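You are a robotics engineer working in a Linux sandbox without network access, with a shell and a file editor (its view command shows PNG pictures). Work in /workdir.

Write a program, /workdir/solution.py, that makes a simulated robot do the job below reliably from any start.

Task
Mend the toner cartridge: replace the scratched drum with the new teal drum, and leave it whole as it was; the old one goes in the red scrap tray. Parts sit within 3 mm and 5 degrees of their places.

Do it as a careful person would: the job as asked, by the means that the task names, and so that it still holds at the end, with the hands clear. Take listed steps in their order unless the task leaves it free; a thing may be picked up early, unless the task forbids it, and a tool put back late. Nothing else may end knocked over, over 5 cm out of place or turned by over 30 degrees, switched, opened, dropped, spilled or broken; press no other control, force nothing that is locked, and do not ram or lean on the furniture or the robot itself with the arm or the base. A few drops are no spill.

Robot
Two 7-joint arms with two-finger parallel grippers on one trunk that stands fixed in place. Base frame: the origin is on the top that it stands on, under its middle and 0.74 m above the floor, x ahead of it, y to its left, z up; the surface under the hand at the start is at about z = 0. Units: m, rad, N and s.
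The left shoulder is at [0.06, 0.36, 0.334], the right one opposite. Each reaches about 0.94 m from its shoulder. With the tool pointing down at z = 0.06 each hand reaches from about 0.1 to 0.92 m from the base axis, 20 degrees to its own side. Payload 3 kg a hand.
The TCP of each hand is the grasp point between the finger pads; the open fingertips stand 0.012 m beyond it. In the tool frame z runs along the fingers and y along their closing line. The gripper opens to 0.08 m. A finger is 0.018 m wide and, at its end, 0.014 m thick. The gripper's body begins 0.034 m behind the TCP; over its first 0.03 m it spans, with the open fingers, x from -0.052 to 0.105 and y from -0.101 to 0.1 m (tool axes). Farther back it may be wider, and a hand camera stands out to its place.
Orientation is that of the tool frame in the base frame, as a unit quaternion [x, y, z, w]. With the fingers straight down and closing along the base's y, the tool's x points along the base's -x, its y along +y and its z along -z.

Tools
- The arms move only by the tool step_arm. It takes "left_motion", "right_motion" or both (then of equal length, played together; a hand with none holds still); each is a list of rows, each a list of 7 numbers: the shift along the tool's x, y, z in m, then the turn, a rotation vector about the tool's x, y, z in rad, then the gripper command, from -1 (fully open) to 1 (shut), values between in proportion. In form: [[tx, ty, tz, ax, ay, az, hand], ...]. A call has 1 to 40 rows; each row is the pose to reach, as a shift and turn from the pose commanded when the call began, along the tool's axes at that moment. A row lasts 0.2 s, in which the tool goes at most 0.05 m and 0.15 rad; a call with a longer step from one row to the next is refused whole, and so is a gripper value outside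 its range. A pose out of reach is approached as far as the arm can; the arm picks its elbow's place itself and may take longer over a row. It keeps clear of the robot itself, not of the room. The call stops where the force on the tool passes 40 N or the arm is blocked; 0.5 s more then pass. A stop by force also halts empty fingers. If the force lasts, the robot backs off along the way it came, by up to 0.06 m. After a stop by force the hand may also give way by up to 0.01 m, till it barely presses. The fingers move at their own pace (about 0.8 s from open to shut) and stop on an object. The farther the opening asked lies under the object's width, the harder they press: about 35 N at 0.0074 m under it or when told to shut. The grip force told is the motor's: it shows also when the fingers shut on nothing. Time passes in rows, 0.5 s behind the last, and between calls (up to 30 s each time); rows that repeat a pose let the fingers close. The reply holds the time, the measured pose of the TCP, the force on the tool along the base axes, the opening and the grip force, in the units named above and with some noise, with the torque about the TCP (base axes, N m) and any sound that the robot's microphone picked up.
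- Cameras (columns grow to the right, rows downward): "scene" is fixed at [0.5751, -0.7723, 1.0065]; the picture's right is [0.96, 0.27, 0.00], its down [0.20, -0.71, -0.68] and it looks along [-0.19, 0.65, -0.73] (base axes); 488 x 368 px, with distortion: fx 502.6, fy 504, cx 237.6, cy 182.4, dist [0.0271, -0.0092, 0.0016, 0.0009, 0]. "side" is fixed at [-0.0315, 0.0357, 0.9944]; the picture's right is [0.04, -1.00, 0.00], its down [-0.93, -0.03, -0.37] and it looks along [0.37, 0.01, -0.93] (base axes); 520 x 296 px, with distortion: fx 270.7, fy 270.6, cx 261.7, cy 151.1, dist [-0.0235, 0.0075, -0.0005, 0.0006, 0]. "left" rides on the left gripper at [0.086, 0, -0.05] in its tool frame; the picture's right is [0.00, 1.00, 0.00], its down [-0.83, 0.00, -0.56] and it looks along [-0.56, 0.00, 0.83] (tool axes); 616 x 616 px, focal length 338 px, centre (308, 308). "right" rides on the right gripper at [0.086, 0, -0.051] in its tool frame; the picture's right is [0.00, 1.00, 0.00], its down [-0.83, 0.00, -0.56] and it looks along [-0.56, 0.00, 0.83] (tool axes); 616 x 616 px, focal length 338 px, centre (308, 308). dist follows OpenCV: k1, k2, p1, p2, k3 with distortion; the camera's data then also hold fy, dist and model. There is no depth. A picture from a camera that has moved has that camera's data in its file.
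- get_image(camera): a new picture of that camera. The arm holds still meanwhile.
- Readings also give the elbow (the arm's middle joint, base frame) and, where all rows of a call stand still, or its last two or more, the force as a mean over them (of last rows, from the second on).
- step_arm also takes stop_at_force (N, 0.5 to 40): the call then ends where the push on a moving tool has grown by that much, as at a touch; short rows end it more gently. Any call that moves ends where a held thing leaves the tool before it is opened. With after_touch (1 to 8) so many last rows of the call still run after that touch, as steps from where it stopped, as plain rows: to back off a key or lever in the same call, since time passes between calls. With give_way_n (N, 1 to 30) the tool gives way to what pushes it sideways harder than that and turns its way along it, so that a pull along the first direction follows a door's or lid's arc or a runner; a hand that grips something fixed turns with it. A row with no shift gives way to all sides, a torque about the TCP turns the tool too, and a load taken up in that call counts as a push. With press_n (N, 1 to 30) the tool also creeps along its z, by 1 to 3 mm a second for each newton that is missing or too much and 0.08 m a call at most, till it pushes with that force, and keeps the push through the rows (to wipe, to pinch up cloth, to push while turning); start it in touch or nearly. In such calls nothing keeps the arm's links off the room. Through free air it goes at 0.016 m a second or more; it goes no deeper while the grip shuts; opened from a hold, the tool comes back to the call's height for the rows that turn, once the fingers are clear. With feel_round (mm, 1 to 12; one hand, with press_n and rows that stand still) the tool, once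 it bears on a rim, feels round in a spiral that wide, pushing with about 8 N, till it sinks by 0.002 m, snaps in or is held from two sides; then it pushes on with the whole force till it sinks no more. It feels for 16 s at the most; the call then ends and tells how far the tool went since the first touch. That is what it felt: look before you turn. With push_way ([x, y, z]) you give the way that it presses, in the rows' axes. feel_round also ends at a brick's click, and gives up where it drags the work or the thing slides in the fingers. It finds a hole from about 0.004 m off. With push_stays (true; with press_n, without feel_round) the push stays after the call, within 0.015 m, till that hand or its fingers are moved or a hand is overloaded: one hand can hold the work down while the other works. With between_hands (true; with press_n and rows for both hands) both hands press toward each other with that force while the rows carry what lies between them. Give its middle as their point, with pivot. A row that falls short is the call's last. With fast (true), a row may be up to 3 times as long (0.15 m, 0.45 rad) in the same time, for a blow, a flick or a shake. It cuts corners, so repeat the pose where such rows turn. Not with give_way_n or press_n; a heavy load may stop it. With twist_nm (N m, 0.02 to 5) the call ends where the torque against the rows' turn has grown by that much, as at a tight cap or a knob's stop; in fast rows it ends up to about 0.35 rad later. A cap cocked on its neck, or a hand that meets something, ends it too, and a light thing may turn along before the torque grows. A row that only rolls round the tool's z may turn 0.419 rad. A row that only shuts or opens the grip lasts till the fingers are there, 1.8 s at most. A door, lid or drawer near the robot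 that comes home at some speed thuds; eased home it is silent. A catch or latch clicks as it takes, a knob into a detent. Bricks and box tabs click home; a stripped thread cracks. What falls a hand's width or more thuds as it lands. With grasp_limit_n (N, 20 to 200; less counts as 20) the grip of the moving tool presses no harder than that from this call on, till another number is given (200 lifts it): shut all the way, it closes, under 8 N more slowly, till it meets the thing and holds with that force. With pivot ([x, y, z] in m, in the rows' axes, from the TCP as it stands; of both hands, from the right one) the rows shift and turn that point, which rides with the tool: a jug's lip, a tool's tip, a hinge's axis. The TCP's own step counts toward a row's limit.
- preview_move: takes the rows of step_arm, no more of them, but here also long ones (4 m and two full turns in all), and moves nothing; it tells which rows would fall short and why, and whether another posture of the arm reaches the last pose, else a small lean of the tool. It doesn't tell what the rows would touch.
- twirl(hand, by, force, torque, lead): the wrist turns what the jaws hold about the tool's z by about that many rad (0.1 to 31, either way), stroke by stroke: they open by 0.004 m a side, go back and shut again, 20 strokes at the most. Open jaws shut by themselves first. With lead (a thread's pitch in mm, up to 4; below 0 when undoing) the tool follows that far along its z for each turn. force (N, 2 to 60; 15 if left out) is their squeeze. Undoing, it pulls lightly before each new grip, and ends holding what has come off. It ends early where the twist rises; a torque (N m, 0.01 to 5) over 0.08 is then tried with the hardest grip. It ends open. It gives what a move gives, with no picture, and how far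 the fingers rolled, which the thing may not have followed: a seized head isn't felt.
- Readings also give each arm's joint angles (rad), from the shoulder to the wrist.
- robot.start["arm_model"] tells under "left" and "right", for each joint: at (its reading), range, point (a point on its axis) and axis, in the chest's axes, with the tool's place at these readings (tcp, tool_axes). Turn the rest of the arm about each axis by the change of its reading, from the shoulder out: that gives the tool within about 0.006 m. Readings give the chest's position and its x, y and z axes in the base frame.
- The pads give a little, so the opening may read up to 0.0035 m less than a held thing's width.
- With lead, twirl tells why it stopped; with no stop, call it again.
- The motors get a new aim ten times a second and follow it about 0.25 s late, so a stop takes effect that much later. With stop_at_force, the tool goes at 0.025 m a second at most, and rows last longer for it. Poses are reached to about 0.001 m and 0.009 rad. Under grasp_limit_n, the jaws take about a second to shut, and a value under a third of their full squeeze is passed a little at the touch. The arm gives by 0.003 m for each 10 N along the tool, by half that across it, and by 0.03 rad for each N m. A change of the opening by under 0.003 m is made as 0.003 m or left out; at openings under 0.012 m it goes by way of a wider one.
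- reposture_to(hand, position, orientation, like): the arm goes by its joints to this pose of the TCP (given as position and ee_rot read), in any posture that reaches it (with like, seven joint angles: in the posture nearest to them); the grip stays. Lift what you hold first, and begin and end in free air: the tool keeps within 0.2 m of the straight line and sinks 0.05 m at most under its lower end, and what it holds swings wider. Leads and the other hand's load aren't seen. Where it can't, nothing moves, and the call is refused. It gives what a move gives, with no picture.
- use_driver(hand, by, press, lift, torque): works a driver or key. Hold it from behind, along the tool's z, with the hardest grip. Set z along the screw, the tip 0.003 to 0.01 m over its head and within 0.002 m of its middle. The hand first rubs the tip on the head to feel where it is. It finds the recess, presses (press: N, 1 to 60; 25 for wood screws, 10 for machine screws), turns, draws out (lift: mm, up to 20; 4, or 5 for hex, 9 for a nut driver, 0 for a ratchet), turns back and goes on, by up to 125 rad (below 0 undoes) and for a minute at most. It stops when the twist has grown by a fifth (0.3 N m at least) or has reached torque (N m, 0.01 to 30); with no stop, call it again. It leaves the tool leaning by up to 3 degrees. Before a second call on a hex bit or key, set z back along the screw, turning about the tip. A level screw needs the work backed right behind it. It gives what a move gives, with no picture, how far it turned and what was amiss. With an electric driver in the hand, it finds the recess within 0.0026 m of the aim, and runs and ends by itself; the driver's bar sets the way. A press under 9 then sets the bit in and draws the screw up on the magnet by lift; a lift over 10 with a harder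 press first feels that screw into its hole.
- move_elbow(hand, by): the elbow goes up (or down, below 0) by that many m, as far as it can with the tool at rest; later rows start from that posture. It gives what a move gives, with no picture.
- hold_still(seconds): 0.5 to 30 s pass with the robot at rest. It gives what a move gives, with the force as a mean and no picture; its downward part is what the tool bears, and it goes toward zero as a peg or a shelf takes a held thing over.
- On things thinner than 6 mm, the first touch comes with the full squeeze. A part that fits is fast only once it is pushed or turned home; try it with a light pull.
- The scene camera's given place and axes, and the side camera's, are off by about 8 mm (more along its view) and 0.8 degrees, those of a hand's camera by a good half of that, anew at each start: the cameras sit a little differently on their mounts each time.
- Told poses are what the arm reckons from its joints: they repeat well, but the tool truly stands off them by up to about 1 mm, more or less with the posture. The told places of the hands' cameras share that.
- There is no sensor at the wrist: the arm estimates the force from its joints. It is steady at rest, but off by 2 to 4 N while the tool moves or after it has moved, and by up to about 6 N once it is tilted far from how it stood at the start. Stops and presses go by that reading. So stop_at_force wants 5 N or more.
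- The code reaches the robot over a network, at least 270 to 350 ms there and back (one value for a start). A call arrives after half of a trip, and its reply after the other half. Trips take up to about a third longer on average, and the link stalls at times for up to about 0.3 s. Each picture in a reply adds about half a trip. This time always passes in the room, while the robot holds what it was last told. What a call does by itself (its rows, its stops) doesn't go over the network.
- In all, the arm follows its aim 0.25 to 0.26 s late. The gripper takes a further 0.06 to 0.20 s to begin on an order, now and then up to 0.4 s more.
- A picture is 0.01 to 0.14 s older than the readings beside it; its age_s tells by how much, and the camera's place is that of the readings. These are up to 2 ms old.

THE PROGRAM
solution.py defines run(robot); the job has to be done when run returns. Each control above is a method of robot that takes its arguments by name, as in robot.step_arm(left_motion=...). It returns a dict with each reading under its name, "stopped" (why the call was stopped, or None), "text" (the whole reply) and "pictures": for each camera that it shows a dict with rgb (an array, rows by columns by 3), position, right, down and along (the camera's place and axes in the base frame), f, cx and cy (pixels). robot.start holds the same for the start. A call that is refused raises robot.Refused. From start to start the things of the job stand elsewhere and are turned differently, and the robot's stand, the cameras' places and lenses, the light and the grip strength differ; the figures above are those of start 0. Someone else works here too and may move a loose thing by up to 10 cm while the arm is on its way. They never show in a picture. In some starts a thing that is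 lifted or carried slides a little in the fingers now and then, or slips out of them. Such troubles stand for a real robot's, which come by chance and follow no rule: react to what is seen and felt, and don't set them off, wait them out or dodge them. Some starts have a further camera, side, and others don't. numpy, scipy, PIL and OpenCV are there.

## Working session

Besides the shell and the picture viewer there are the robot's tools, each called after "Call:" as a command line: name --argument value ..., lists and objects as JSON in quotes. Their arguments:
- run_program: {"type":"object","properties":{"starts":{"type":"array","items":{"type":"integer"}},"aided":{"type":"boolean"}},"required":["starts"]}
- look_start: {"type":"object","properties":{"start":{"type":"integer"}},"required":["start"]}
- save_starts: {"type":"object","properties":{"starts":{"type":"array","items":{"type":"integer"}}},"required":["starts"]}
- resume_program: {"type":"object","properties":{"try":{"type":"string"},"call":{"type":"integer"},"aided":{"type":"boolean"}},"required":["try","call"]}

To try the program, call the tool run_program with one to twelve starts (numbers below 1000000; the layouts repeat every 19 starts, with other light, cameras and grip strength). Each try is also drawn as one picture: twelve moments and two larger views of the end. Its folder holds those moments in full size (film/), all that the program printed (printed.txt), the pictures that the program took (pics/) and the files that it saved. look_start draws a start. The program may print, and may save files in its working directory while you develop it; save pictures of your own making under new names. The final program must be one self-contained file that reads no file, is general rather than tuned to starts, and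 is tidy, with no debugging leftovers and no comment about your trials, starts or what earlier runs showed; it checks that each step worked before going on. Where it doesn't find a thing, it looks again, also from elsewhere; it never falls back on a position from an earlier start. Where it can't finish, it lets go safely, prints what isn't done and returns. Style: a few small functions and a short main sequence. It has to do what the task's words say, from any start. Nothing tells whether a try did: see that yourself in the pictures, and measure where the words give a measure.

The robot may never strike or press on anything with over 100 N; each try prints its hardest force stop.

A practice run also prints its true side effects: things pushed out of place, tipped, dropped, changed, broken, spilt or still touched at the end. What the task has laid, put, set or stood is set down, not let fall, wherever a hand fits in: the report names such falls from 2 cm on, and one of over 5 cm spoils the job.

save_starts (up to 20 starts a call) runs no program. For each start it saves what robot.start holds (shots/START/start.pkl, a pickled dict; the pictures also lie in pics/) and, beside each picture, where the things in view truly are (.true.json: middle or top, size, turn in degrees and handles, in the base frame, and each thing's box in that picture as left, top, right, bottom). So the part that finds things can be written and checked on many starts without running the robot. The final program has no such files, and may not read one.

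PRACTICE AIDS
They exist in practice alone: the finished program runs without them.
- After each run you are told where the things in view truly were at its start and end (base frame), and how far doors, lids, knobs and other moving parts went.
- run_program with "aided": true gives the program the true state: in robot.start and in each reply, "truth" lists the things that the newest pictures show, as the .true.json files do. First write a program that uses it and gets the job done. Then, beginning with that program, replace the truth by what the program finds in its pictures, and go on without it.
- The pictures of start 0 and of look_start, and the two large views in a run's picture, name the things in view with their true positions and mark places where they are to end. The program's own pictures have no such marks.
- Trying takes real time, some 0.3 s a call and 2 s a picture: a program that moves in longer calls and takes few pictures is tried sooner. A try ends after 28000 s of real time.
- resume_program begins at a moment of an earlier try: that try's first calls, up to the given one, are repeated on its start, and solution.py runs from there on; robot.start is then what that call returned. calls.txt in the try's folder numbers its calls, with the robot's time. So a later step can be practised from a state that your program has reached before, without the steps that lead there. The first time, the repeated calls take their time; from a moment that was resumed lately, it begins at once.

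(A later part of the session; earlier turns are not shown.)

```bash
cd /workdir && cat opt3.py && ls runs && cat runs/022_start1/printed.txt | cut -c1-400 && cat geo.py mont.py
```

```text
from opt import *
import sys
def ik(side,p,R,q0,q3):
    q=np.array(q0,float); q[2]=q3; idx=[0,1,3,4,5,6]; sg=np.array([1,1,1,-1,1,-1,1])*(-1 if side=='left' else 1)
    for it in range(25):
        F=frames(side,q); T=F[9]
        e=np.r_[p-T[:3,3],Rot.from_matrix(R@T[:3,:3].T).as_rotvec()]
        if abs(e).max()<1e-4: break
        ax=np.array([F[i+1][:3,2] for i in range(7)])*sg[:,None]; o=np.array([F[i+1][:3,3] for i in range(7)])
        J=np.c_[np.cross(ax,T[:3,3]-o),ax].T[:,idx]
        d=np.linalg.solve(J.T@J+1e-5*np.eye(6),J.T@e); q[idx]+=d*min(1,0.4/abs(d).max())
    return q,abs(e).max()
SEEN=[(0.198,0.04),(0.098,0.09),(0.198,0.09),(0.148,0.09),(0.198,0.14),(0.148,0.04)]
MORE=[(0.098,0.04),(0.098,0.14),(0.148,0.14),(0.248,0.04),(0.198,-0.01)]
def holder(yaw,lean,roll): return down(yaw,lean,roll).as_matrix()
def ev(x,pp,ryaw,lays,show=False):
    hy,yaw,lean,roll,q3l,q3r,rl=x; hy=hy/1000; q3l/=100; q3r/=100
    RL=holder(yaw,lean,roll); RR=down(ryaw,rl).as_matrix(); out=[]
    for X,Y in lays:
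        tipz=0.05+0.009*abs(RL[2,0])+0.014*abs(RL[2,1])
        qL,eL=ik('left',np.array([X+0.057,Y+hy,tipz])-RL[:,2]*0.012,RL,[0.5,0.3,0,2.5,0,1.0,0.5+np.radians(yaw+30)],q3l)
        qR,eR=ik('right',np.array([X,Y,0])+pp,RR,[1,0.2,0,2.5,0,0.5,1-np.radians(ryaw)],q3r)
        TL,TR,c=both(qL,qR,X,Y)
        lim=min(np.minimum(q-RG[:,0],RG[:,1]-q).min() for q in(qL,qR)); sing=min(qL[5],qR[5])
        n=len(RAD)
        out.append(min(c.min(),lim*0.4,sing*0.3)-10*(eL+eR))
        if show: print('  ',(X,Y),f'{out[-1]:.3f} arm {c[:n].min():.3f}(link {LINK[c[:n].argmin()]}) env {c[n:].min():.3f} lim {lim:.2f}',qL,qR)
    return np.array(out)
def opt(pp,ryaw,x0,hr,lays=SEEN):
    def f(x):
        o=ev(x,pp,ryaw,lays)
        return -(np.minimum(o,0.045).min()+0.3*np.minimum(o,0.045).mean())+max(0,hr[0]-x[0],x[0]-hr[1])*0.01+max(0,abs(x[6])-15)*0.01+max(0,abs(x[2])-48)*0.01+2e-6*(x[6]**2+x[3]**2)+2e-7*(x[4]**2+x[5]**2)
    r=minimize(f,x0,method='Nelder-Mead',options=dict(maxfev=700,initial_simplex=np.r_[[x0],x0+np.diag([20,20,8,10,25,25,6])]))
    return r.x
if __name__=='__main__':
    name,ryaw,hy,yaw=sys.argv[1],float(sys.argv[2]),float(sys.argv[3]),float(sys.argv[4])
    pp,hr={'g':([0.009,0,0.071],(-110,110)),'l':([0,0.133,0.057],(-45,110)),'r':([0,-0.133,0.057],(-110,45))}[name]
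    x=opt(np.array(pp),ryaw,np.array([hy,yaw,45,0,20,0,8.]),hr); print(sys.argv[1:],x); ev(x,np.array(pp),ryaw,SEEN+MORE,True)
003_start0
004_start0
005_start0
006_start0
007_start0
008_start0
009_start0
010_start0
011_start0
012_start0
013_start0
014_start0
015_start0
016_start0
017_start0
018_start0
019_start0
020_start0
021_start0
021_start1
021_start10
021_start12
021_start13
021_start2
021_start5
021_start6
022_start1
a every row is in reach
b right hand would fall short: row 10 (row 10: the arm would meet the robot's body; short by 0.01 m and 0.0 rad; no clear posture reaches the last pose from here; it does with the tool turned by [0.0, 0.262, 0.0] rad about the base axes)
c right hand would fall short: row 7, 8, 9 (row 7: the arm would meet the robot's body; short by 0.013 m and 0.0 rad; no clear posture reaches the last pose from here; it does with the tool turned by [0.0, 0.262, 0.0] rad about the base axes)
d right hand would fall short: row 6, 7, 8, 9 (row 6: the arm would meet the robot's body; short by 0.016 m and 0.0 rad; no clear posture reaches the last pose from here; it does with the tool turned by [0.0, 0.262, 0.0] rad about the base axes)
e right hand would fall short: row 6, 7, 8, 9 (row 6: the arm would meet the robot's body; short by 0.004 m and 0.0 rad; another posture of the arm reaches the last pose)
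f right hand would fall short: row 5, 6, 7, 8, 9 (row 5: the arm would meet the robot's body; short by 0.003 m and 0.0 rad; another posture of the arm reaches the last pose)
cap 0.098 0.056 0 -0.07 0.09 aaabcdddddcbeefaa
g right hand would fall short: row 6, 7 (row 6: joint 4 at its end (1 is at the shoulder); short by 0.007 m and 0.017 rad; another posture of the arm reaches the last pose)
h right hand would fall short: row 9 (row 9: the arm would meet the robot's body; short by 0.025 m and 0.0 rad; another posture of the arm reaches the last pose)
i right hand would fall short: row 9, 10 (row 9: the arm would meet the robot's body; short by 0.024 m and 0.0 rad; another posture of the arm reaches the last pose)
j right hand would fall short: row 8, 9 (row 8: the arm would meet the robot's body; short by 0.018 m and 0.0 rad; no clear posture reaches the last pose from here; it does with the tool turned by [-0.192, 0.175, 0.035] rad about the base axes)
cap 0.098 0.056 -12 -0.07 0.09 ghiajcdddddcbheii
cap 0.098 0.056 12 -0.07 0.09 aabcdddddcjaaaaaa
drum13 0.117 0.019 0 -0.07 0.09 aaajjjjjjjjjaaaaa
drum13 0.117 0.019 25 -0.07 0.09 bjcccccjjjaaaaaaa
k right hand would fall short: row 5, 6, 7, 8, 9 (row 5: the arm would meet the robot's body; short by 0.003 m and 0.0 rad; no clear posture reaches the last pose from here; it does with the tool turned by [-0.367, 0.367, 0.0] rad about the base axes)
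drum 0.098 0.041 0 -0.07 0.09 aabbddkkkdcbhhaaa
l right hand would fall short: row 10, 11, 12, 13 (row 10: the arm would meet the other arm; short by 0.014 m and 0.0 rad; no clear posture reaches the last pose from here)
m right hand would fall short: row 9, 10, 11, 12, 13 (row 9: the arm would meet the other arm; short by 0.017 m and 0.0 rad; no clear posture reaches the last pose from here)
n right hand would fall short: row 9, 10, 11, 12, 13, 14 (row 9: the arm would meet the other arm; short by 0.009 m and 0.0 rad; no clear posture reaches the last pose from here)
capl 0.198 0.056 0 0.25 0.33 cccclmmnn
o right hand would fall short: row 7, 8, 9, 10, 11 (row 7: the arm would meet the other arm; short by 0.005 m and 0.0 rad; another posture of the arm reaches the last pose)
p right hand would fall short: row 7, 8, 9, 10, 11 (row 7: the arm would meet the other arm; short by 0.012 m and 0.0 rad; no clear posture reaches the last pose from here; it does with the tool turned by [0.192, 0.192, 0.0] rad about the base axes)
capl 0.098 0.056 0 0.19 0.27 aopppnnnn
capl 0.198 0.056 -15 0.25 0.33 ajccccmmm
capl 0.098 0.056 -15 0.19 0.27 aaajjjmmm
import numpy as np, cv2, pickle
def proj(p,X):
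    X=np.atleast_2d(X)-np.array(p['position']); c=np.stack([X@p['right'],X@p['down'],X@p['along']],1)
    x,y=c[:,0]/c[:,2],c[:,1]/c[:,2]
    if 'dist' in p:
        k1,k2,p1,p2,k3=p['dist']; r=x*x+y*y; k=1+k1*r+k2*r*r+k3*r**3
        x,y=x*k+2*p1*x*y+p2*(r+2*x*x),y*k+p1*(r+2*y*y)+2*p2*x*y
    return np.stack([p['cx']+p['f']*x,p['cy']+p.get('fy',p['f'])*y],1)
def ray(p,u,v):
    d=np.array(p['right'])*(u-p['cx'])/p['f']+np.array(p['down'])*(v-p['cy'])/p.get('fy',p['f'])+np.array(p['along']); return d/np.linalg.norm(d)
def onz(p,u,v,z):
    d=ray(p,u,v); return np.array(p['position'])+d*(z-p['position'][2])/d[2]
def tri(obs):
    A=np.zeros((3,3));b=np.zeros(3)
    for p,u,v in obs:
        d=ray(p,u,v);M=np.eye(3)-np.outer(d,d);A+=M;b+=M@p['position']
    return np.linalg.solve(A,b)
def shot(i,c): return pickle.load(open(f'shots/{i}/start.pkl','rb'))['pictures'][c]
def ld(f): return pickle.load(open(f+'.pkl','rb'))
def ortho(p,x0,x1,y0,y1,z,res):
    xs=np.arange(x0,x1,res); ys=np.arange(y1,y0,-res); X,Y=np.meshgrid(xs,ys)
    uv=proj(p,np.stack([X.ravel(),Y.ravel(),np.full(X.size,z)],1)).reshape(*X.shape,2).astype(np.float32)-0.5
    return cv2.remap(p['rgb'],uv[...,0],uv[...,1],cv2.INTER_CUBIC)
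import sys,cv2,numpy as np
out,cols=sys.argv[1],int(sys.argv[2]); ims=[]
for a in sys.argv[3:]:
    p=a.split(':'); im=cv2.imread(p[0])
    if len(p)>1 and p[1]:
        x0,y0,x1,y1=map(int,p[1].split(',')); im=im[y0:y1,x0:x1]
    if len(p)>2 and p[2]=='r': im=im[::-1,::-1]
    S=int(__import__('os').environ.get('S',616))
    k=S/max(im.shape[:2]); im=cv2.resize(im,None,fx=k,fy=k,interpolation=cv2.INTER_CUBIC if k>1 else cv2.INTER_AREA)
    g=float(__import__('os').environ.get('G',0.7))
    im=(255*(im/255.)**g).astype(np.uint8)
    cv2.putText(im,p[0].split('/')[-1][:-4],(4,16),0,0.5,(0,255,255),1); ims.append(im)
H=max(i.shape[0] for i in ims);W=max(i.shape[1] for i in ims)
ims=[cv2.copyMakeBorder(i,0,H-i.shape[0],0,W-i.shape[1],0) for i in ims]
while len(ims)%cols: ims.append(ims[0]*0)
cv2.imwrite(out,np.vstack([np.hstack(ims[r:r+cols]) for r in range(0,len(ims),cols)]))
```

View /workdir/start0/pics/000_scene.png

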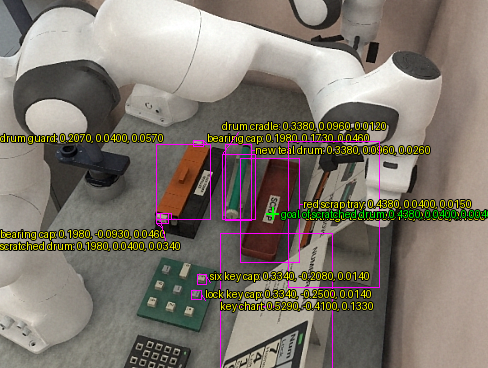

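```bash
cd /workdir && cat > core.py <<'EOF'
import itertools

import cv2
import numpy as np
from scipy.ndimage import gaussian_filter1d, map_coordinates
from scipy.optimize import least_squares
from scipy.spatial.transform import Rotation as Rot


def attitude(yaw, lean=0.0, roll=0.0):
    """Fingers down, turned about the vertical, then leaned about the closing line and rolled (degrees)."""
    return Rot.from_euler("ZYX", [yaw, 180 + lean, roll], degrees=True)


class Hand:
    """One arm. A pose is (x, y, z, yaw, lean, roll) in metres and degrees."""

    def __init__(self, robot, side):
        self.robot, self.side = robot, side
        self.pose = np.array([0, 0, 0, 90.0 if side == "right" else 0.0, 0, 0])
        self.read(robot.start)
        self.width = 0.0 if robot.start[side + "_grasp_force"] > 3 else self.opening

    def read(self, reply):
        self.reply = reply
        self.opening = reply[self.side + "_opening"]
        self.rot = Rot.from_quat(reply[self.side + "_ee_rot"])
        yaw, lean, roll = (self.rot * Rot.from_quat([0, 1, 0, 0])).as_euler("ZYX", degrees=True)
        yaw += 360 * round((self.pose[3] - yaw) / 360)
        self.pose = np.array([*reply[self.side + "_position"], yaw, lean, -roll])

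    def rows(self, way, step=0.04, turn=7.0):
        rows, last, back = [], self.pose, self.rot.inv()
        for pose in np.array(way, float):
            change = pose - last
            n = int(max(np.linalg.norm(change[:3]) / step, np.linalg.norm(change[3:]) / turn)) + 1
            for p in np.linspace(last, pose, n + 1)[1:]:
                rows.append([*back.apply(p[:3] - self.pose[:3]), *(back * attitude(*p[3:])).as_rotvec(), 1 - self.width / 0.04])
            last = pose
        return np.array(rows).tolist()

    def play(self, rows, **options):
        self.read(self.robot.step_arm(**{self.side + "_motion": rows}, **options))

    def move(self, *way, step=0.04, **options):
        rows = self.rows(way, step)
        if len(rows) > 40:
            for pose in way if len(way) > 1 else ((self.pose + way[0]) / 2, way[0]):
                self.move(pose, step=step, **options)
            return
        self.play(rows, **options)
EOF
python3 - <<'EOF'
exec(open('/workdir/core.py').read())
def down(yaw,lean,roll): return Rot.from_euler('z',yaw,degrees=True)*Rot.from_quat([0,1,0,0])*Rot.from_euler('y',lean,degrees=True)*Rot.from_euler('x',roll,degrees=True)
for a in [(36,45,-17),(90,-15,3),(270,30,0)]:
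    print((down(*a).inv()*attitude(*a)).magnitude(), (attitude(*a)*Rot.from_quat([0,1,0,0])).as_euler('ZYX',degrees=True))
EOF
grep -n "def down" -A3 opt.py coll.py
cat > ex19.py <<'EOF'
import json
def run(robot):
    L,R=Hand(robot,'left'),Hand(robot,'right')
    g=[t for t in robot.start['truth'] if t['name']=='drum guard']
    for h in (L,R): h.move([*h.pose[:2],0.40,*h.pose[3:]])
    L.width=0; L.move([0.5,0.40,0.45,0,0,0])
    R.width=0.04; R.move([0.36,0.05,0.30,45,0,0],[0.28,0.08,0.30,90,25,0])
    T=robot.get_image(camera='right')['truth']
    c=[t for t in T if t['name']=='drum guard'][0]['centre']; X,Y=c[0]-0.009,c[1]; print(X,Y)
    out=[]
    def probe(tag,pose):
        pose=np.array(pose,float)
        t=robot.preview_move(right_motion=R.rows([pose+[0.0,0,0.08,0,0,0],pose],step=0.04,turn=15))['text']
        out.append((tag,pose.round(3).tolist(),t))
    R.move([X+0.05,Y,0.2,90,0,0])
    def scan(tag):
        for lean in (0,-10,-15,-20,-25): probe(tag,[X,Y+0.133,0.056,90,lean,0])
        for lean in (0,10,20,30,40): probe(tag,[X,Y+0.133,0.056,270,lean,0])
        for yaw in (0,180):
            for lean in (-15,0,20): probe(tag,[X,Y+0.133,0.06,yaw,lean,0])
        for lean in (-15,-10,-5,0,5): probe(tag,[X,Y-0.133,0.056,90,lean,0])
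        for yaw in (0,180):
            for lean in (-15,0,20): probe(tag,[X,Y-0.133,0.06,yaw,lean,0])
    scan('parked')
    for p in ([0.5,0.6,0.45,30,0,0],[0.45,0.12,0.45,-30,30,0]):
        L.move(p); print(L.reply['left_joint angles'])
        for lean in (0,-10,-15,-20,-25): probe(str(p),[X,Y+0.133,0.056,90,lean,0])
        break
    json.dump(out,open('probe.json','w'))
EOF
cat core.py ex19.py > solution.py
```

```text
1.443603691037192e-16 [36. 45. 17.]
2.779890987404683e-16 [ 90. -15.  -3.]
2.2204460492503126e-16 [-90.  30.   0.]
opt.py:3:def down(yaw, lean=0.0, roll=0.0):
opt.py-4-    return Rot.from_euler('z', yaw, degrees=True) * Rot.from_quat([0, 1, 0, 0]) * Rot.from_euler('y', lean, degrees=True)* Rot.from_euler('x', roll, degrees=True)
opt.py-5-def env(S,X,Y):
opt.py-6-    """clearances of an arm's spheres to the room"""
```

Call:
run_program --starts '[10,1]' --aided true

```text
start 10: the program crashed; ended at 0 s after 1 calls; force stops 0; side effects: none; picture: runs/023_start10/film.png
truly, at the start (base frame, m): new teal drum middle [0.335, 0.1, 0.026], turned -96.0 degrees; bearing cap middle [0.198, 0.273, 0.046], turned -90.0 degrees; bearing cap middle [0.198, 0.007, 0.046], turned -90.0 degrees; drum guard middle [0.207, 0.14, 0.057], turned -90.0 degrees; scratched drum middle [0.198, 0.14, 0.034], turned -90.0 degrees; tray top [0.438, 0.14, 0.004], turned -90.0 degrees; cartridge leaflet middle [0.624, 0.143, 0.133], turned -89.0 degrees; red scrap tray middle [0.438, 0.14, 0.015], turned -90.0 degrees; key chart middle [0.529, -0.31, 0.133], turned -90.0 degrees; six key cap middle [0.334, -0.108, 0.014], turned -90.0 degrees; lock key cap middle [0.334, -0.15, 0.014], turned -90.0 degrees; drum cradle middle [0.335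, 0.1, 0.012], turned -96.0 degrees; zero key cap middle [0.292, -0.1, 0.014], turned -90.0 degrees; point key cap middle [0.334, -0.192, 0.014], turned -90.0 degrees; minus key cap middle [0.292, -0.15, 0.014], turned -90.0 degrees; key drying rack middle [0.296, -0.15, 0.007], turned -90.0 degrees
truly, at the end (base frame, m): new teal drum middle [0.335, 0.1, 0.026], turned -96.0 degrees; bearing cap middle [0.198, 0.273, 0.046], turned -90.0 degrees; bearing cap middle [0.198, 0.007, 0.046], turned -90.0 degrees; drum guard middle [0.207, 0.14, 0.057], turned -90.0 degrees; scratched drum middle [0.198, 0.14, 0.034], turned -90.0 degrees; tray top [0.438, 0.14, 0.004], turned -90.0 degrees; cartridge leaflet middle [0.624, 0.143, 0.133], turned -89.0 degrees; red scrap tray middle [0.438, 0.14, 0.015], turned -90.0 degrees; key chart middle [0.529, -0.31, 0.133], turned -90.0 degrees; six key cap middle [0.334, -0.108, 0.014], turned -90.0 degrees; lock key cap middle [0.334, -0.15, 0.014], turned -90.0 degrees; drum cradle middle [0.335, 0.1, 0.012], turned -96.0 degrees; zero key cap middle [0.292, -0.1, 0.014], turned -90.0 degrees; point key cap middle [0.334, -0.192, 0.014], turned -90.0 degrees; minus key cap middle [0.292, -0.15, 0.014], turned -90.0 degrees; key drying rack middle [0.296, -0.15, 0.007], turned -90.0 degrees
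Traceback (most recent call last):
  File "solution.py", line 56, in run
    for h in (L,R): h.move([*h.pose[:2],0.40,*h.pose[3:]])
                    ~~~~~~^^^^^^^^^^^^^^^^^^^^^^^^^^^^^^^^
  File "solution.py", line 51, in move
    self.play(rows, **options)
    ~~~~~~~~~^^^^^^^^^^^^^^^^^
  File "solution.py", line 43, in play
    self.read(self.robot.step_arm(**{self.side + "_motion": rows}, **options))
              ~~~~~~~~~~~~~~~~~~~^^^^^^^^^^^^^^^^^^^^^^^^^^^^^^^^^^^^^^^^^^^^
Refused: -1.0025 is not a number from -1 to 1

start 1: the program crashed; ended at 0 s after 1 calls; force stops 0; side effects: none; picture: runs/023_start1/film.png
truly, at the start (base frame, m): new teal drum middle [0.242, 0.133, 0.026], turned -96.0 degrees; bearing cap middle [0.098, 0.223, 0.046], turned -90.0 degrees; bearing cap middle [0.098, -0.043, 0.046], turned -90.0 degrees; drum guard middle [0.107, 0.09, 0.057], turned -90.0 degrees; scratched drum middle [0.098, 0.09, 0.034], turned -90.0 degrees; tray top [0.338, 0.09, 0.004], turned -90.0 degrees; cartridge leaflet middle [0.511, 0.126, 0.133], turned -87.0 degrees; red scrap tray middle [0.338, 0.09, 0.015], turned -90.0 degrees
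truly, at the end (base frame, m): new teal drum middle [0.242, 0.133, 0.026], turned -96.0 degrees; bearing cap middle [0.098, 0.223, 0.046], turned -90.0 degrees; bearing cap middle [0.098, -0.043, 0.046], turned -90.0 degrees; drum guard middle [0.107, 0.09, 0.057], turned -90.0 degrees; scratched drum middle [0.098, 0.09, 0.034], turned -90.0 degrees; tray top [0.338, 0.09, 0.004], turned -90.0 degrees; cartridge leaflet middle [0.511, 0.126, 0.133], turned -87.0 degrees; red scrap tray middle [0.338, 0.09, 0.015], turned -90.0 degrees
Traceback (most recent call last):
  File "solution.py", line 56, in run
    for h in (L,R): h.move([*h.pose[:2],0.40,*h.pose[3:]])
                    ~~~~~~^^^^^^^^^^^^^^^^^^^^^^^^^^^^^^^^
  File "solution.py", line 51, in move
    self.play(rows, **options)
    ~~~~~~~~~^^^^^^^^^^^^^^^^^
  File "solution.py", line 43, in play
    self.read(self.robot.step_arm(**{self.side + "_motion": rows}, **options))
              ~~~~~~~~~~~~~~~~~~~^^^^^^^^^^^^^^^^^^^^^^^^^^^^^^^^^^^^^^^^^^^^
Refused: -1.0025 is not a number from -1 to 1
```

```bash
cd /workdir && sed -i 's/else self.opening$/else min(self.opening, 0.08)/' core.py && cat core.py ex19.py > solution.py && cat > showp.py <<'EOF'
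import json,sys,re
for r in sys.argv[1:]:
    print(r)
    for tag,p,t in json.load(open(r+'/probe.json')):
        t=t.replace('right hand would fall short: ','').replace('the arm would meet ','').replace('no clear posture reaches the last pose from here','NOPOST').replace('another posture of the arm reaches the last pose','OTHERPOST').replace('every row is in reach','OK').replace('it does with the tool turned by','').replace('rad about the base axes','')
        print(' ',tag[:8],p,t[:130])
EOF
```

```text
(no output)
```

Call:
run_program --starts '[10,1]' --aided true

```text
start 10: the program ran to its end; ended at 23 s after 39 calls; force stops 1, the hardest at 45 N; side effects: none; picture: runs/024_start10/film.png
truly, at the start (base frame, m): new teal drum middle [0.335, 0.1, 0.026], turned -96.0 degrees; bearing cap middle [0.198, 0.273, 0.046], turned -90.0 degrees; bearing cap middle [0.198, 0.007, 0.046], turned -90.0 degrees; drum guard middle [0.207, 0.14, 0.057], turned -90.0 degrees; scratched drum middle [0.198, 0.14, 0.034], turned -90.0 degrees; tray top [0.438, 0.14, 0.004], turned -90.0 degrees; cartridge leaflet middle [0.624, 0.143, 0.133], turned -89.0 degrees; red scrap tray middle [0.438, 0.14, 0.015], turned -90.0 degrees; key chart middle [0.529, -0.31, 0.133], turned -90.0 degrees; six key cap middle [0.334, -0.108, 0.014], turned -90.0 degrees; lock key cap middle [0.334, -0.15, 0.014], turned -90.0 degrees; drum cradle middle [0.335, 0.1, 0.012], turned -96.0 degrees; zero key cap middle [0.292, -0.1, 0.014], turned -90.0 degrees; point key cap middle [0.334, -0.192, 0.014], turned -90.0 degrees; minus key cap middle [0.292, -0.15, 0.014], turned -90.0 degrees; key drying rack middle [0.296, -0.15, 0.007], turned -90.0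 degrees
truly, at the end (base frame, m): new teal drum middle [0.335, 0.1, 0.026], turned -96.0 degrees; bearing cap middle [0.198, 0.273, 0.046], turned -90.0 degrees; bearing cap middle [0.198, 0.007, 0.046], turned -90.0 degrees; drum guard middle [0.207, 0.14, 0.057], turned -90.0 degrees; scratched drum middle [0.198, 0.14, 0.034], turned -90.0 degrees; tray top [0.438, 0.14, 0.004], turned -90.0 degrees; refilled toner cartridge middle [0.226, 0.14, 0.025], turned -90.0 degrees; drum cradle middle [0.335, 0.1, 0.012], turned -96.0 degrees; red scrap tray middle [0.438, 0.14, 0.015], turned -90.0 degrees; zero key cap middle [0.292, -0.1, 0.014], turned -90.0 degrees; back key cap middle [0.25, -0.108, 0.014], turned -90.0 degrees; six key cap middle [0.334, -0.108, 0.014], turned -90.0 degrees; eight key cap middle [0.25, -0.15, 0.014], turned -90.0 degrees; minus key cap middle [0.292, -0.15, 0.014], turned -90.0 degrees; key drying rack middle [0.296, -0.15, 0.007], turned -90.0 degrees; lock key cap middle [0.334, -0.15, 0.014], turned -90.0 degrees
0.19799999999999998 0.14
[-0.442, -0.25, 0.03, 2.044, 0.003, 1.342, 0.016]

start 1: the program ran to its end; ended at 24 s after 39 calls; force stops 1, the hardest at 43 N; side effects: none; picture: runs/024_start1/film.png
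truly, at the start (base frame, m): new teal drum middle [0.242, 0.133, 0.026], turned -96.0 degrees; bearing cap middle [0.098, 0.223, 0.046], turned -90.0 degrees; bearing cap middle [0.098, -0.043, 0.046], turned -90.0 degrees; drum guard middle [0.107, 0.09, 0.057], turned -90.0 degrees; scratched drum middle [0.098, 0.09, 0.034], turned -90.0 degrees; tray top [0.338, 0.09, 0.004], turned -90.0 degrees; cartridge leaflet middle [0.511, 0.126, 0.133], turned -87.0 degrees; red scrap tray middle [0.338, 0.09, 0.015], turned -90.0 degrees
truly, at the end (base frame, m): new teal drum middle [0.242, 0.133, 0.026], turned -96.0 degrees; bearing cap middle [0.098, 0.223, 0.046], turned -90.0 degrees; bearing cap middle [0.098, -0.043, 0.046], turned -90.0 degrees; drum guard middle [0.107, 0.09, 0.057], turned -90.0 degrees; scratched drum middle [0.098, 0.09, 0.034], turned -90.0 degrees; tray top [0.338, 0.09, 0.004], turned -90.0 degrees; refilled toner cartridge middle [0.127, 0.09, 0.025], turned -90.0 degrees; drum cradle middle [0.242, 0.133, 0.012], turned -96.0 degrees; red scrap tray middle [0.338, 0.09, 0.015], turned -90.0 degrees; zero key cap middle [0.192, -0.15, 0.014], turned -90.0 degrees; back key cap middle [0.15, -0.158, 0.014], turned -90.0 degrees; six key cap middle [0.234, -0.158, 0.014], turned -90.0 degrees; eight key cap middle [0.15, -0.2, 0.014], turned -90.0 degrees; minus key cap middle [0.192, -0.2, 0.014], turned -90.0 degrees; key drying rack middle [0.196, -0.2, 0.007], turned -90.0 degrees; lock key cap middle [0.234, -0.2, 0.014], turned -90.0 degrees
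0.098 0.09
[0.208, -0.342, -0.44, 2.096, -0.154, 1.363, 0.105]
```

```bash
cd /workdir && python3 showp.py runs/024_start10 runs/024_start1; grep -n -i "stop" runs/024_start10/calls.txt | cut -c1-300; sed -n 1,8p runs/024_start10/calls.txt | cut -c1-250; tail -8 runs/024_start10/calls.txt | cut -c1-250
```

```text
runs/024_start10
  parked [0.198, 0.273, 0.056, 90.0, 0.0, 0.0] row 5, 6, 7 (row 5: the robot's body; short by 0.009 m and 0.0 rad; NOPOST;  [0.367, 0.367, 0.0] )
  parked [0.198, 0.273, 0.056, 90.0, -10.0, 0.0] row 5, 6, 7 (row 5: the robot's body; short by 0.009 m and 0.0 rad; NOPOST;  [0.0, 0.524, 0.087] )
  parked [0.198, 0.273, 0.056, 90.0, -15.0, 0.0] row 5, 6, 7 (row 5: the robot's body; short by 0.008 m and 0.0 rad; NOPOST;  [0.192, 0.175, 0.052] )
  parked [0.198, 0.273, 0.056, 90.0, -20.0, 0.0] row 5, 6, 7 (row 5: the robot's body; short by 0.008 m and 0.0 rad; NOPOST;  [0.0, 0.244, 0.087] )
  parked [0.198, 0.273, 0.056, 90.0, -25.0, 0.0] row 5, 6, 7 (row 5: the robot's body; short by 0.007 m and 0.0 rad; NOPOST;  [0.0, 0.244, 0.105] )
  parked [0.198, 0.273, 0.056, 270.0, 0.0, 0.0] row 14, 15, 16 (row 14: the robot's body; short by 0.009 m and 0.0 rad; NOPOST;  [0.367, 0.367, 0.0] )
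  parked [0.198, 0.273, 0.056, 270.0, 10.0, 0.0] row 13, 14, 15, 16 (row 13: the other arm; short by 0.011 m and 5.55 rad; NOPOST;  [0.0, 0.524, 0.087] )
  parked [0.198, 0.273, 0.056, 270.0, 20.0, 0.0] row 13, 14, 15, 16 (row 13: the other arm; short by 0.011 m and 5.515 rad; NOPOST;  [0.192, 0.175, 0.07] )
  parked [0.198, 0.273, 0.056, 270.0, 30.0, 0.0] row 7, 8, 9, 10, 11, 12, 13, 14, 15, 16 (row 7: the other arm; short by 0.003 m and 0.07 rad; NOPOST;  [0.0, 0.227, 0.14] )
  parked [0.198, 0.273, 0.056, 270.0, 40.0, 0.0] row 6, 7, 8, 9, 10, 11, 12, 13, 14, 15, 16 (row 6: the other arm; short by 0.007 m and 0.14 rad; OTHERPOST)
  parked [0.198, 0.273, 0.06, 0.0, -15.0, 0.0] row 6, 7, 8, 9, 10 (row 6: the other arm; short by 0.021 m and 0.227 rad; NOPOST;  [0.349, 0.367, 0.105] )
  parked [0.198, 0.273, 0.06, 0.0, 0.0, 0.0] row 9, 10 (row 9: the robot's body; short by 0.017 m and 0.0 rad; NOPOST;  [0.0, 0.524, 0.0] )
  parked [0.198, 0.273, 0.06, 0.0, 20.0, 0.0] row 10 (row 10: the robot's body; short by 0.013 m and 0.0 rad; NOPOST;  [0.0, 0.262, 0.0] )
  parked [0.198, 0.273, 0.06, 180.0, -15.0, 0.0] OK
  parked [0.198, 0.273, 0.06, 180.0, 0.0, 0.0] OK
  parked [0.198, 0.273, 0.06, 180.0, 20.0, 0.0] row 5, 6, 7, 8, 9, 10 (row 5: the other arm; short by 0.023 m and 0.244 rad; NOPOST;  [0.0, 0.524, 0.0] )
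  parked [0.198, 0.007, 0.056, 90.0, -15.0, 0.0] OK
  parked [0.198, 0.007, 0.056, 90.0, -10.0, 0.0] OK
  parked [0.198, 0.007, 0.056, 90.0, -5.0, 0.0] OK
  parked [0.198, 0.007, 0.056, 90.0, 0.0, 0.0] OK
  parked [0.198, 0.007, 0.056, 90.0, 5.0, 0.0] OK
  parked [0.198, 0.007, 0.06, 0.0, -15.0, 0.0] OK
  parked [0.198, 0.007, 0.06, 0.0, 0.0, 0.0] OK
  parked [0.198, 0.007, 0.06, 0.0, 20.0, 0.0] OK
  parked [0.198, 0.007, 0.06, 180.0, -15.0, 0.0] OK
  parked [0.198, 0.007, 0.06, 180.0, 0.0, 0.0] OK
  parked [0.198, 0.007, 0.06, 180.0, 20.0, 0.0] OK
  [0.5, 0. [0.198, 0.273, 0.056, 90.0, 0.0, 0.0] row 4, 5, 6, 7 (row 4: the other arm; short by 0.018 m and 0.0 rad; NOPOST;  [0.367, 0.367, 0.0] )
  [0.5, 0. [0.198, 0.273, 0.056, 90.0, -10.0, 0.0] row 5, 6, 7 (row 5: the robot's body; short by 0.009 m and 0.0 rad; NOPOST;  [0.0, 0.524, 0.087] )
  [0.5, 0. [0.198, 0.273, 0.056, 90.0, -15.0, 0.0] row 5, 6, 7 (row 5: the robot's body; short by 0.008 m and 0.0 rad; NOPOST;  [0.192, 0.175, 0.052] )
  [0.5, 0. [0.198, 0.273, 0.056, 90.0, -20.0, 0.0] row 5, 6, 7 (row 5: the robot's body; short by 0.008 m and 0.0 rad; NOPOST;  [0.0, 0.244, 0.087] )
  [0.5, 0. [0.198, 0.273, 0.056, 90.0, -25.0, 0.0] row 5, 6, 7 (row 5: the robot's body; short by 0.007 m and 0.0 rad; NOPOST;  [0.0, 0.244, 0.105] )
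runs/024_start1
  parked [0.098, 0.223, 0.056, 90.0, 0.0, 0.0] row 4, 5, 6, 7 (row 4: the other arm; short by 0.026 m and 0.0 rad; NOPOST;  [0.367, 0.367, 0.0] )
  parked [0.098, 0.223, 0.056, 90.0, -10.0, 0.0] row 6, 7 (row 6: the robot's body; short by 0.018 m and 0.0 rad; NOPOST;  [0.192, 0.175, 0.035] )
  parked [0.098, 0.223, 0.056, 90.0, -15.0, 0.0] row 6, 7 (row 6: the robot's body; short by 0.013 m and 0.0 rad; NOPOST;  [0.0, 0.244, 0.07] )
  parked [0.098, 0.223, 0.056, 90.0, -20.0, 0.0] OK
  parked [0.098, 0.223, 0.056, 90.0, -25.0, 0.0] OK
  parked [0.098, 0.223, 0.056, 270.0, 0.0, 0.0] row 12, 13, 14, 15, 16 (row 12: the other arm; short by 0.014 m and 0.279 rad; NOPOST)
  parked [0.098, 0.223, 0.056, 270.0, 10.0, 0.0] row 13, 14, 15, 16 (row 13: the other arm; short by 0.011 m and 5.48 rad; NOPOST;  [0.524, 0.0, 0.0] )
  parked [0.098, 0.223, 0.056, 270.0, 20.0, 0.0] row 13, 15, 16 (row 13: the other arm; short by 0.01 m and 5.306 rad; NOPOST;  [0.367, 0.349, 0.122] )
  parked [0.098, 0.223, 0.056, 270.0, 30.0, 0.0] row 13, 16 (row 13: the other arm; short by 0.01 m and 5.166 rad; NOPOST;  [0.192, 0.157, 0.087] )
  parked [0.098, 0.223, 0.056, 270.0, 40.0, 0.0] row 13 (row 13: the other arm; short by 0.01 m and 4.974 rad; OTHERPOST)
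  parked [0.098, 0.223, 0.06, 0.0, -15.0, 0.0] row 6, 7, 8, 9, 10 (row 6: the other arm; short by 0.012 m and 0.122 rad; NOPOST)
  parked [0.098, 0.223, 0.06, 0.0, 0.0, 0.0] row 6, 7, 8, 9 (row 6: the other arm; short by 0.027 m and 0.279 rad; NOPOST)
  parked [0.098, 0.223, 0.06, 0.0, 20.0, 0.0] row 6, 7, 8, 9, 10 (row 6: the other arm; short by 0.006 m and 0.052 rad; NOPOST)
  parked [0.098, 0.223, 0.06, 180.0, -15.0, 0.0] row 7, 8, 9, 10 (row 7: the other arm; short by 0.011 m and 0.122 rad; NOPOST)
  parked [0.098, 0.223, 0.06, 180.0, 0.0, 0.0] row 6, 7, 8, 9, 10 (row 6: the other arm; short by 0.003 m and 0.035 rad; NOPOST)
  parked [0.098, 0.223, 0.06, 180.0, 20.0, 0.0] row 5, 6, 7, 8, 9, 10 (row 5: the other arm; short by 0.025 m and 0.262 rad; NOPOST)
  parked [0.098, -0.043, 0.056, 90.0, -15.0, 0.0] row 5, 6, 7 (row 5: the robot's body; short by 0.008 m and 0.0 rad; OTHERPOST)
  parked [0.098, -0.043, 0.056, 90.0, -10.0, 0.0] OK
  parked [0.098, -0.043, 0.056, 90.0, -5.0, 0.0] OK
  parked [0.098, -0.043, 0.056, 90.0, 0.0, 0.0] row 7 (row 7: the robot's body; short by 0.003 m and 0.0 rad; NOPOST;  [0.0, 0.262, 0.0] )
  parked [0.098, -0.043, 0.056, 90.0, 5.0, 0.0] row 7 (row 7: the robot's body; short by 0.01 m and 0.0 rad; NOPOST;  [0.0, 0.262, -0.017] )
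  parked [0.098, -0.043, 0.06, 0.0, -15.0, 0.0] row 10 (row 10: the robot's body; short by 0.011 m and 0.0 rad; NOPOST;  [0.0, 0.262, 0.0] )
  parked [0.098, -0.043, 0.06, 0.0, 0.0, 0.0] OK
  parked [0.098, -0.043, 0.06, 0.0, 20.0, 0.0] OK
  parked [0.098, -0.043, 0.06, 180.0, -15.0, 0.0] OK
  parked [0.098, -0.043, 0.06, 180.0, 0.0, 0.0] OK
  parked [0.098, -0.043, 0.06, 180.0, 20.0, 0.0] OK
  [0.5, 0. [0.098, 0.223, 0.056, 90.0, 0.0, 0.0] row 4, 5, 6, 7 (row 4: the other arm; short by 0.038 m and 0.0 rad; NOPOST;  [0.367, 0.367, 0.0] )
  [0.5, 0. [0.098, 0.223, 0.056, 90.0, -10.0, 0.0] row 4, 6, 7 (row 4: the other arm; short by 0.005 m and 0.0 rad; NOPOST;  [0.192, 0.175, 0.035] )
  [0.5, 0. [0.098, 0.223, 0.056, 90.0, -15.0, 0.0] row 6, 7 (row 6: the robot's body; short by 0.013 m and 0.0 rad; NOPOST;  [0.0, 0.244, 0.07] )
  [0.5, 0. [0.098, 0.223, 0.056, 90.0, -20.0, 0.0] OK
  [0.5, 0. [0.098, 0.223, 0.056, 90.0, -25.0, 0.0] OK
1 1.3 s step_arm
2 2.6 s step_arm
3 4.2 s step_arm
4 8.0 s step_arm
5 8.3 s get_image
6 10.2 s step_arm
7 10.5 s preview_move
8 10.8 s preview_move
32 18.5 s preview_move
33 18.8 s preview_move
34 20.9 s step_arm
35 21.1 s preview_move
36 21.4 s preview_move
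37 21.8 s preview_move
38 22.1 s preview_move
39 22.4 s preview_move
```

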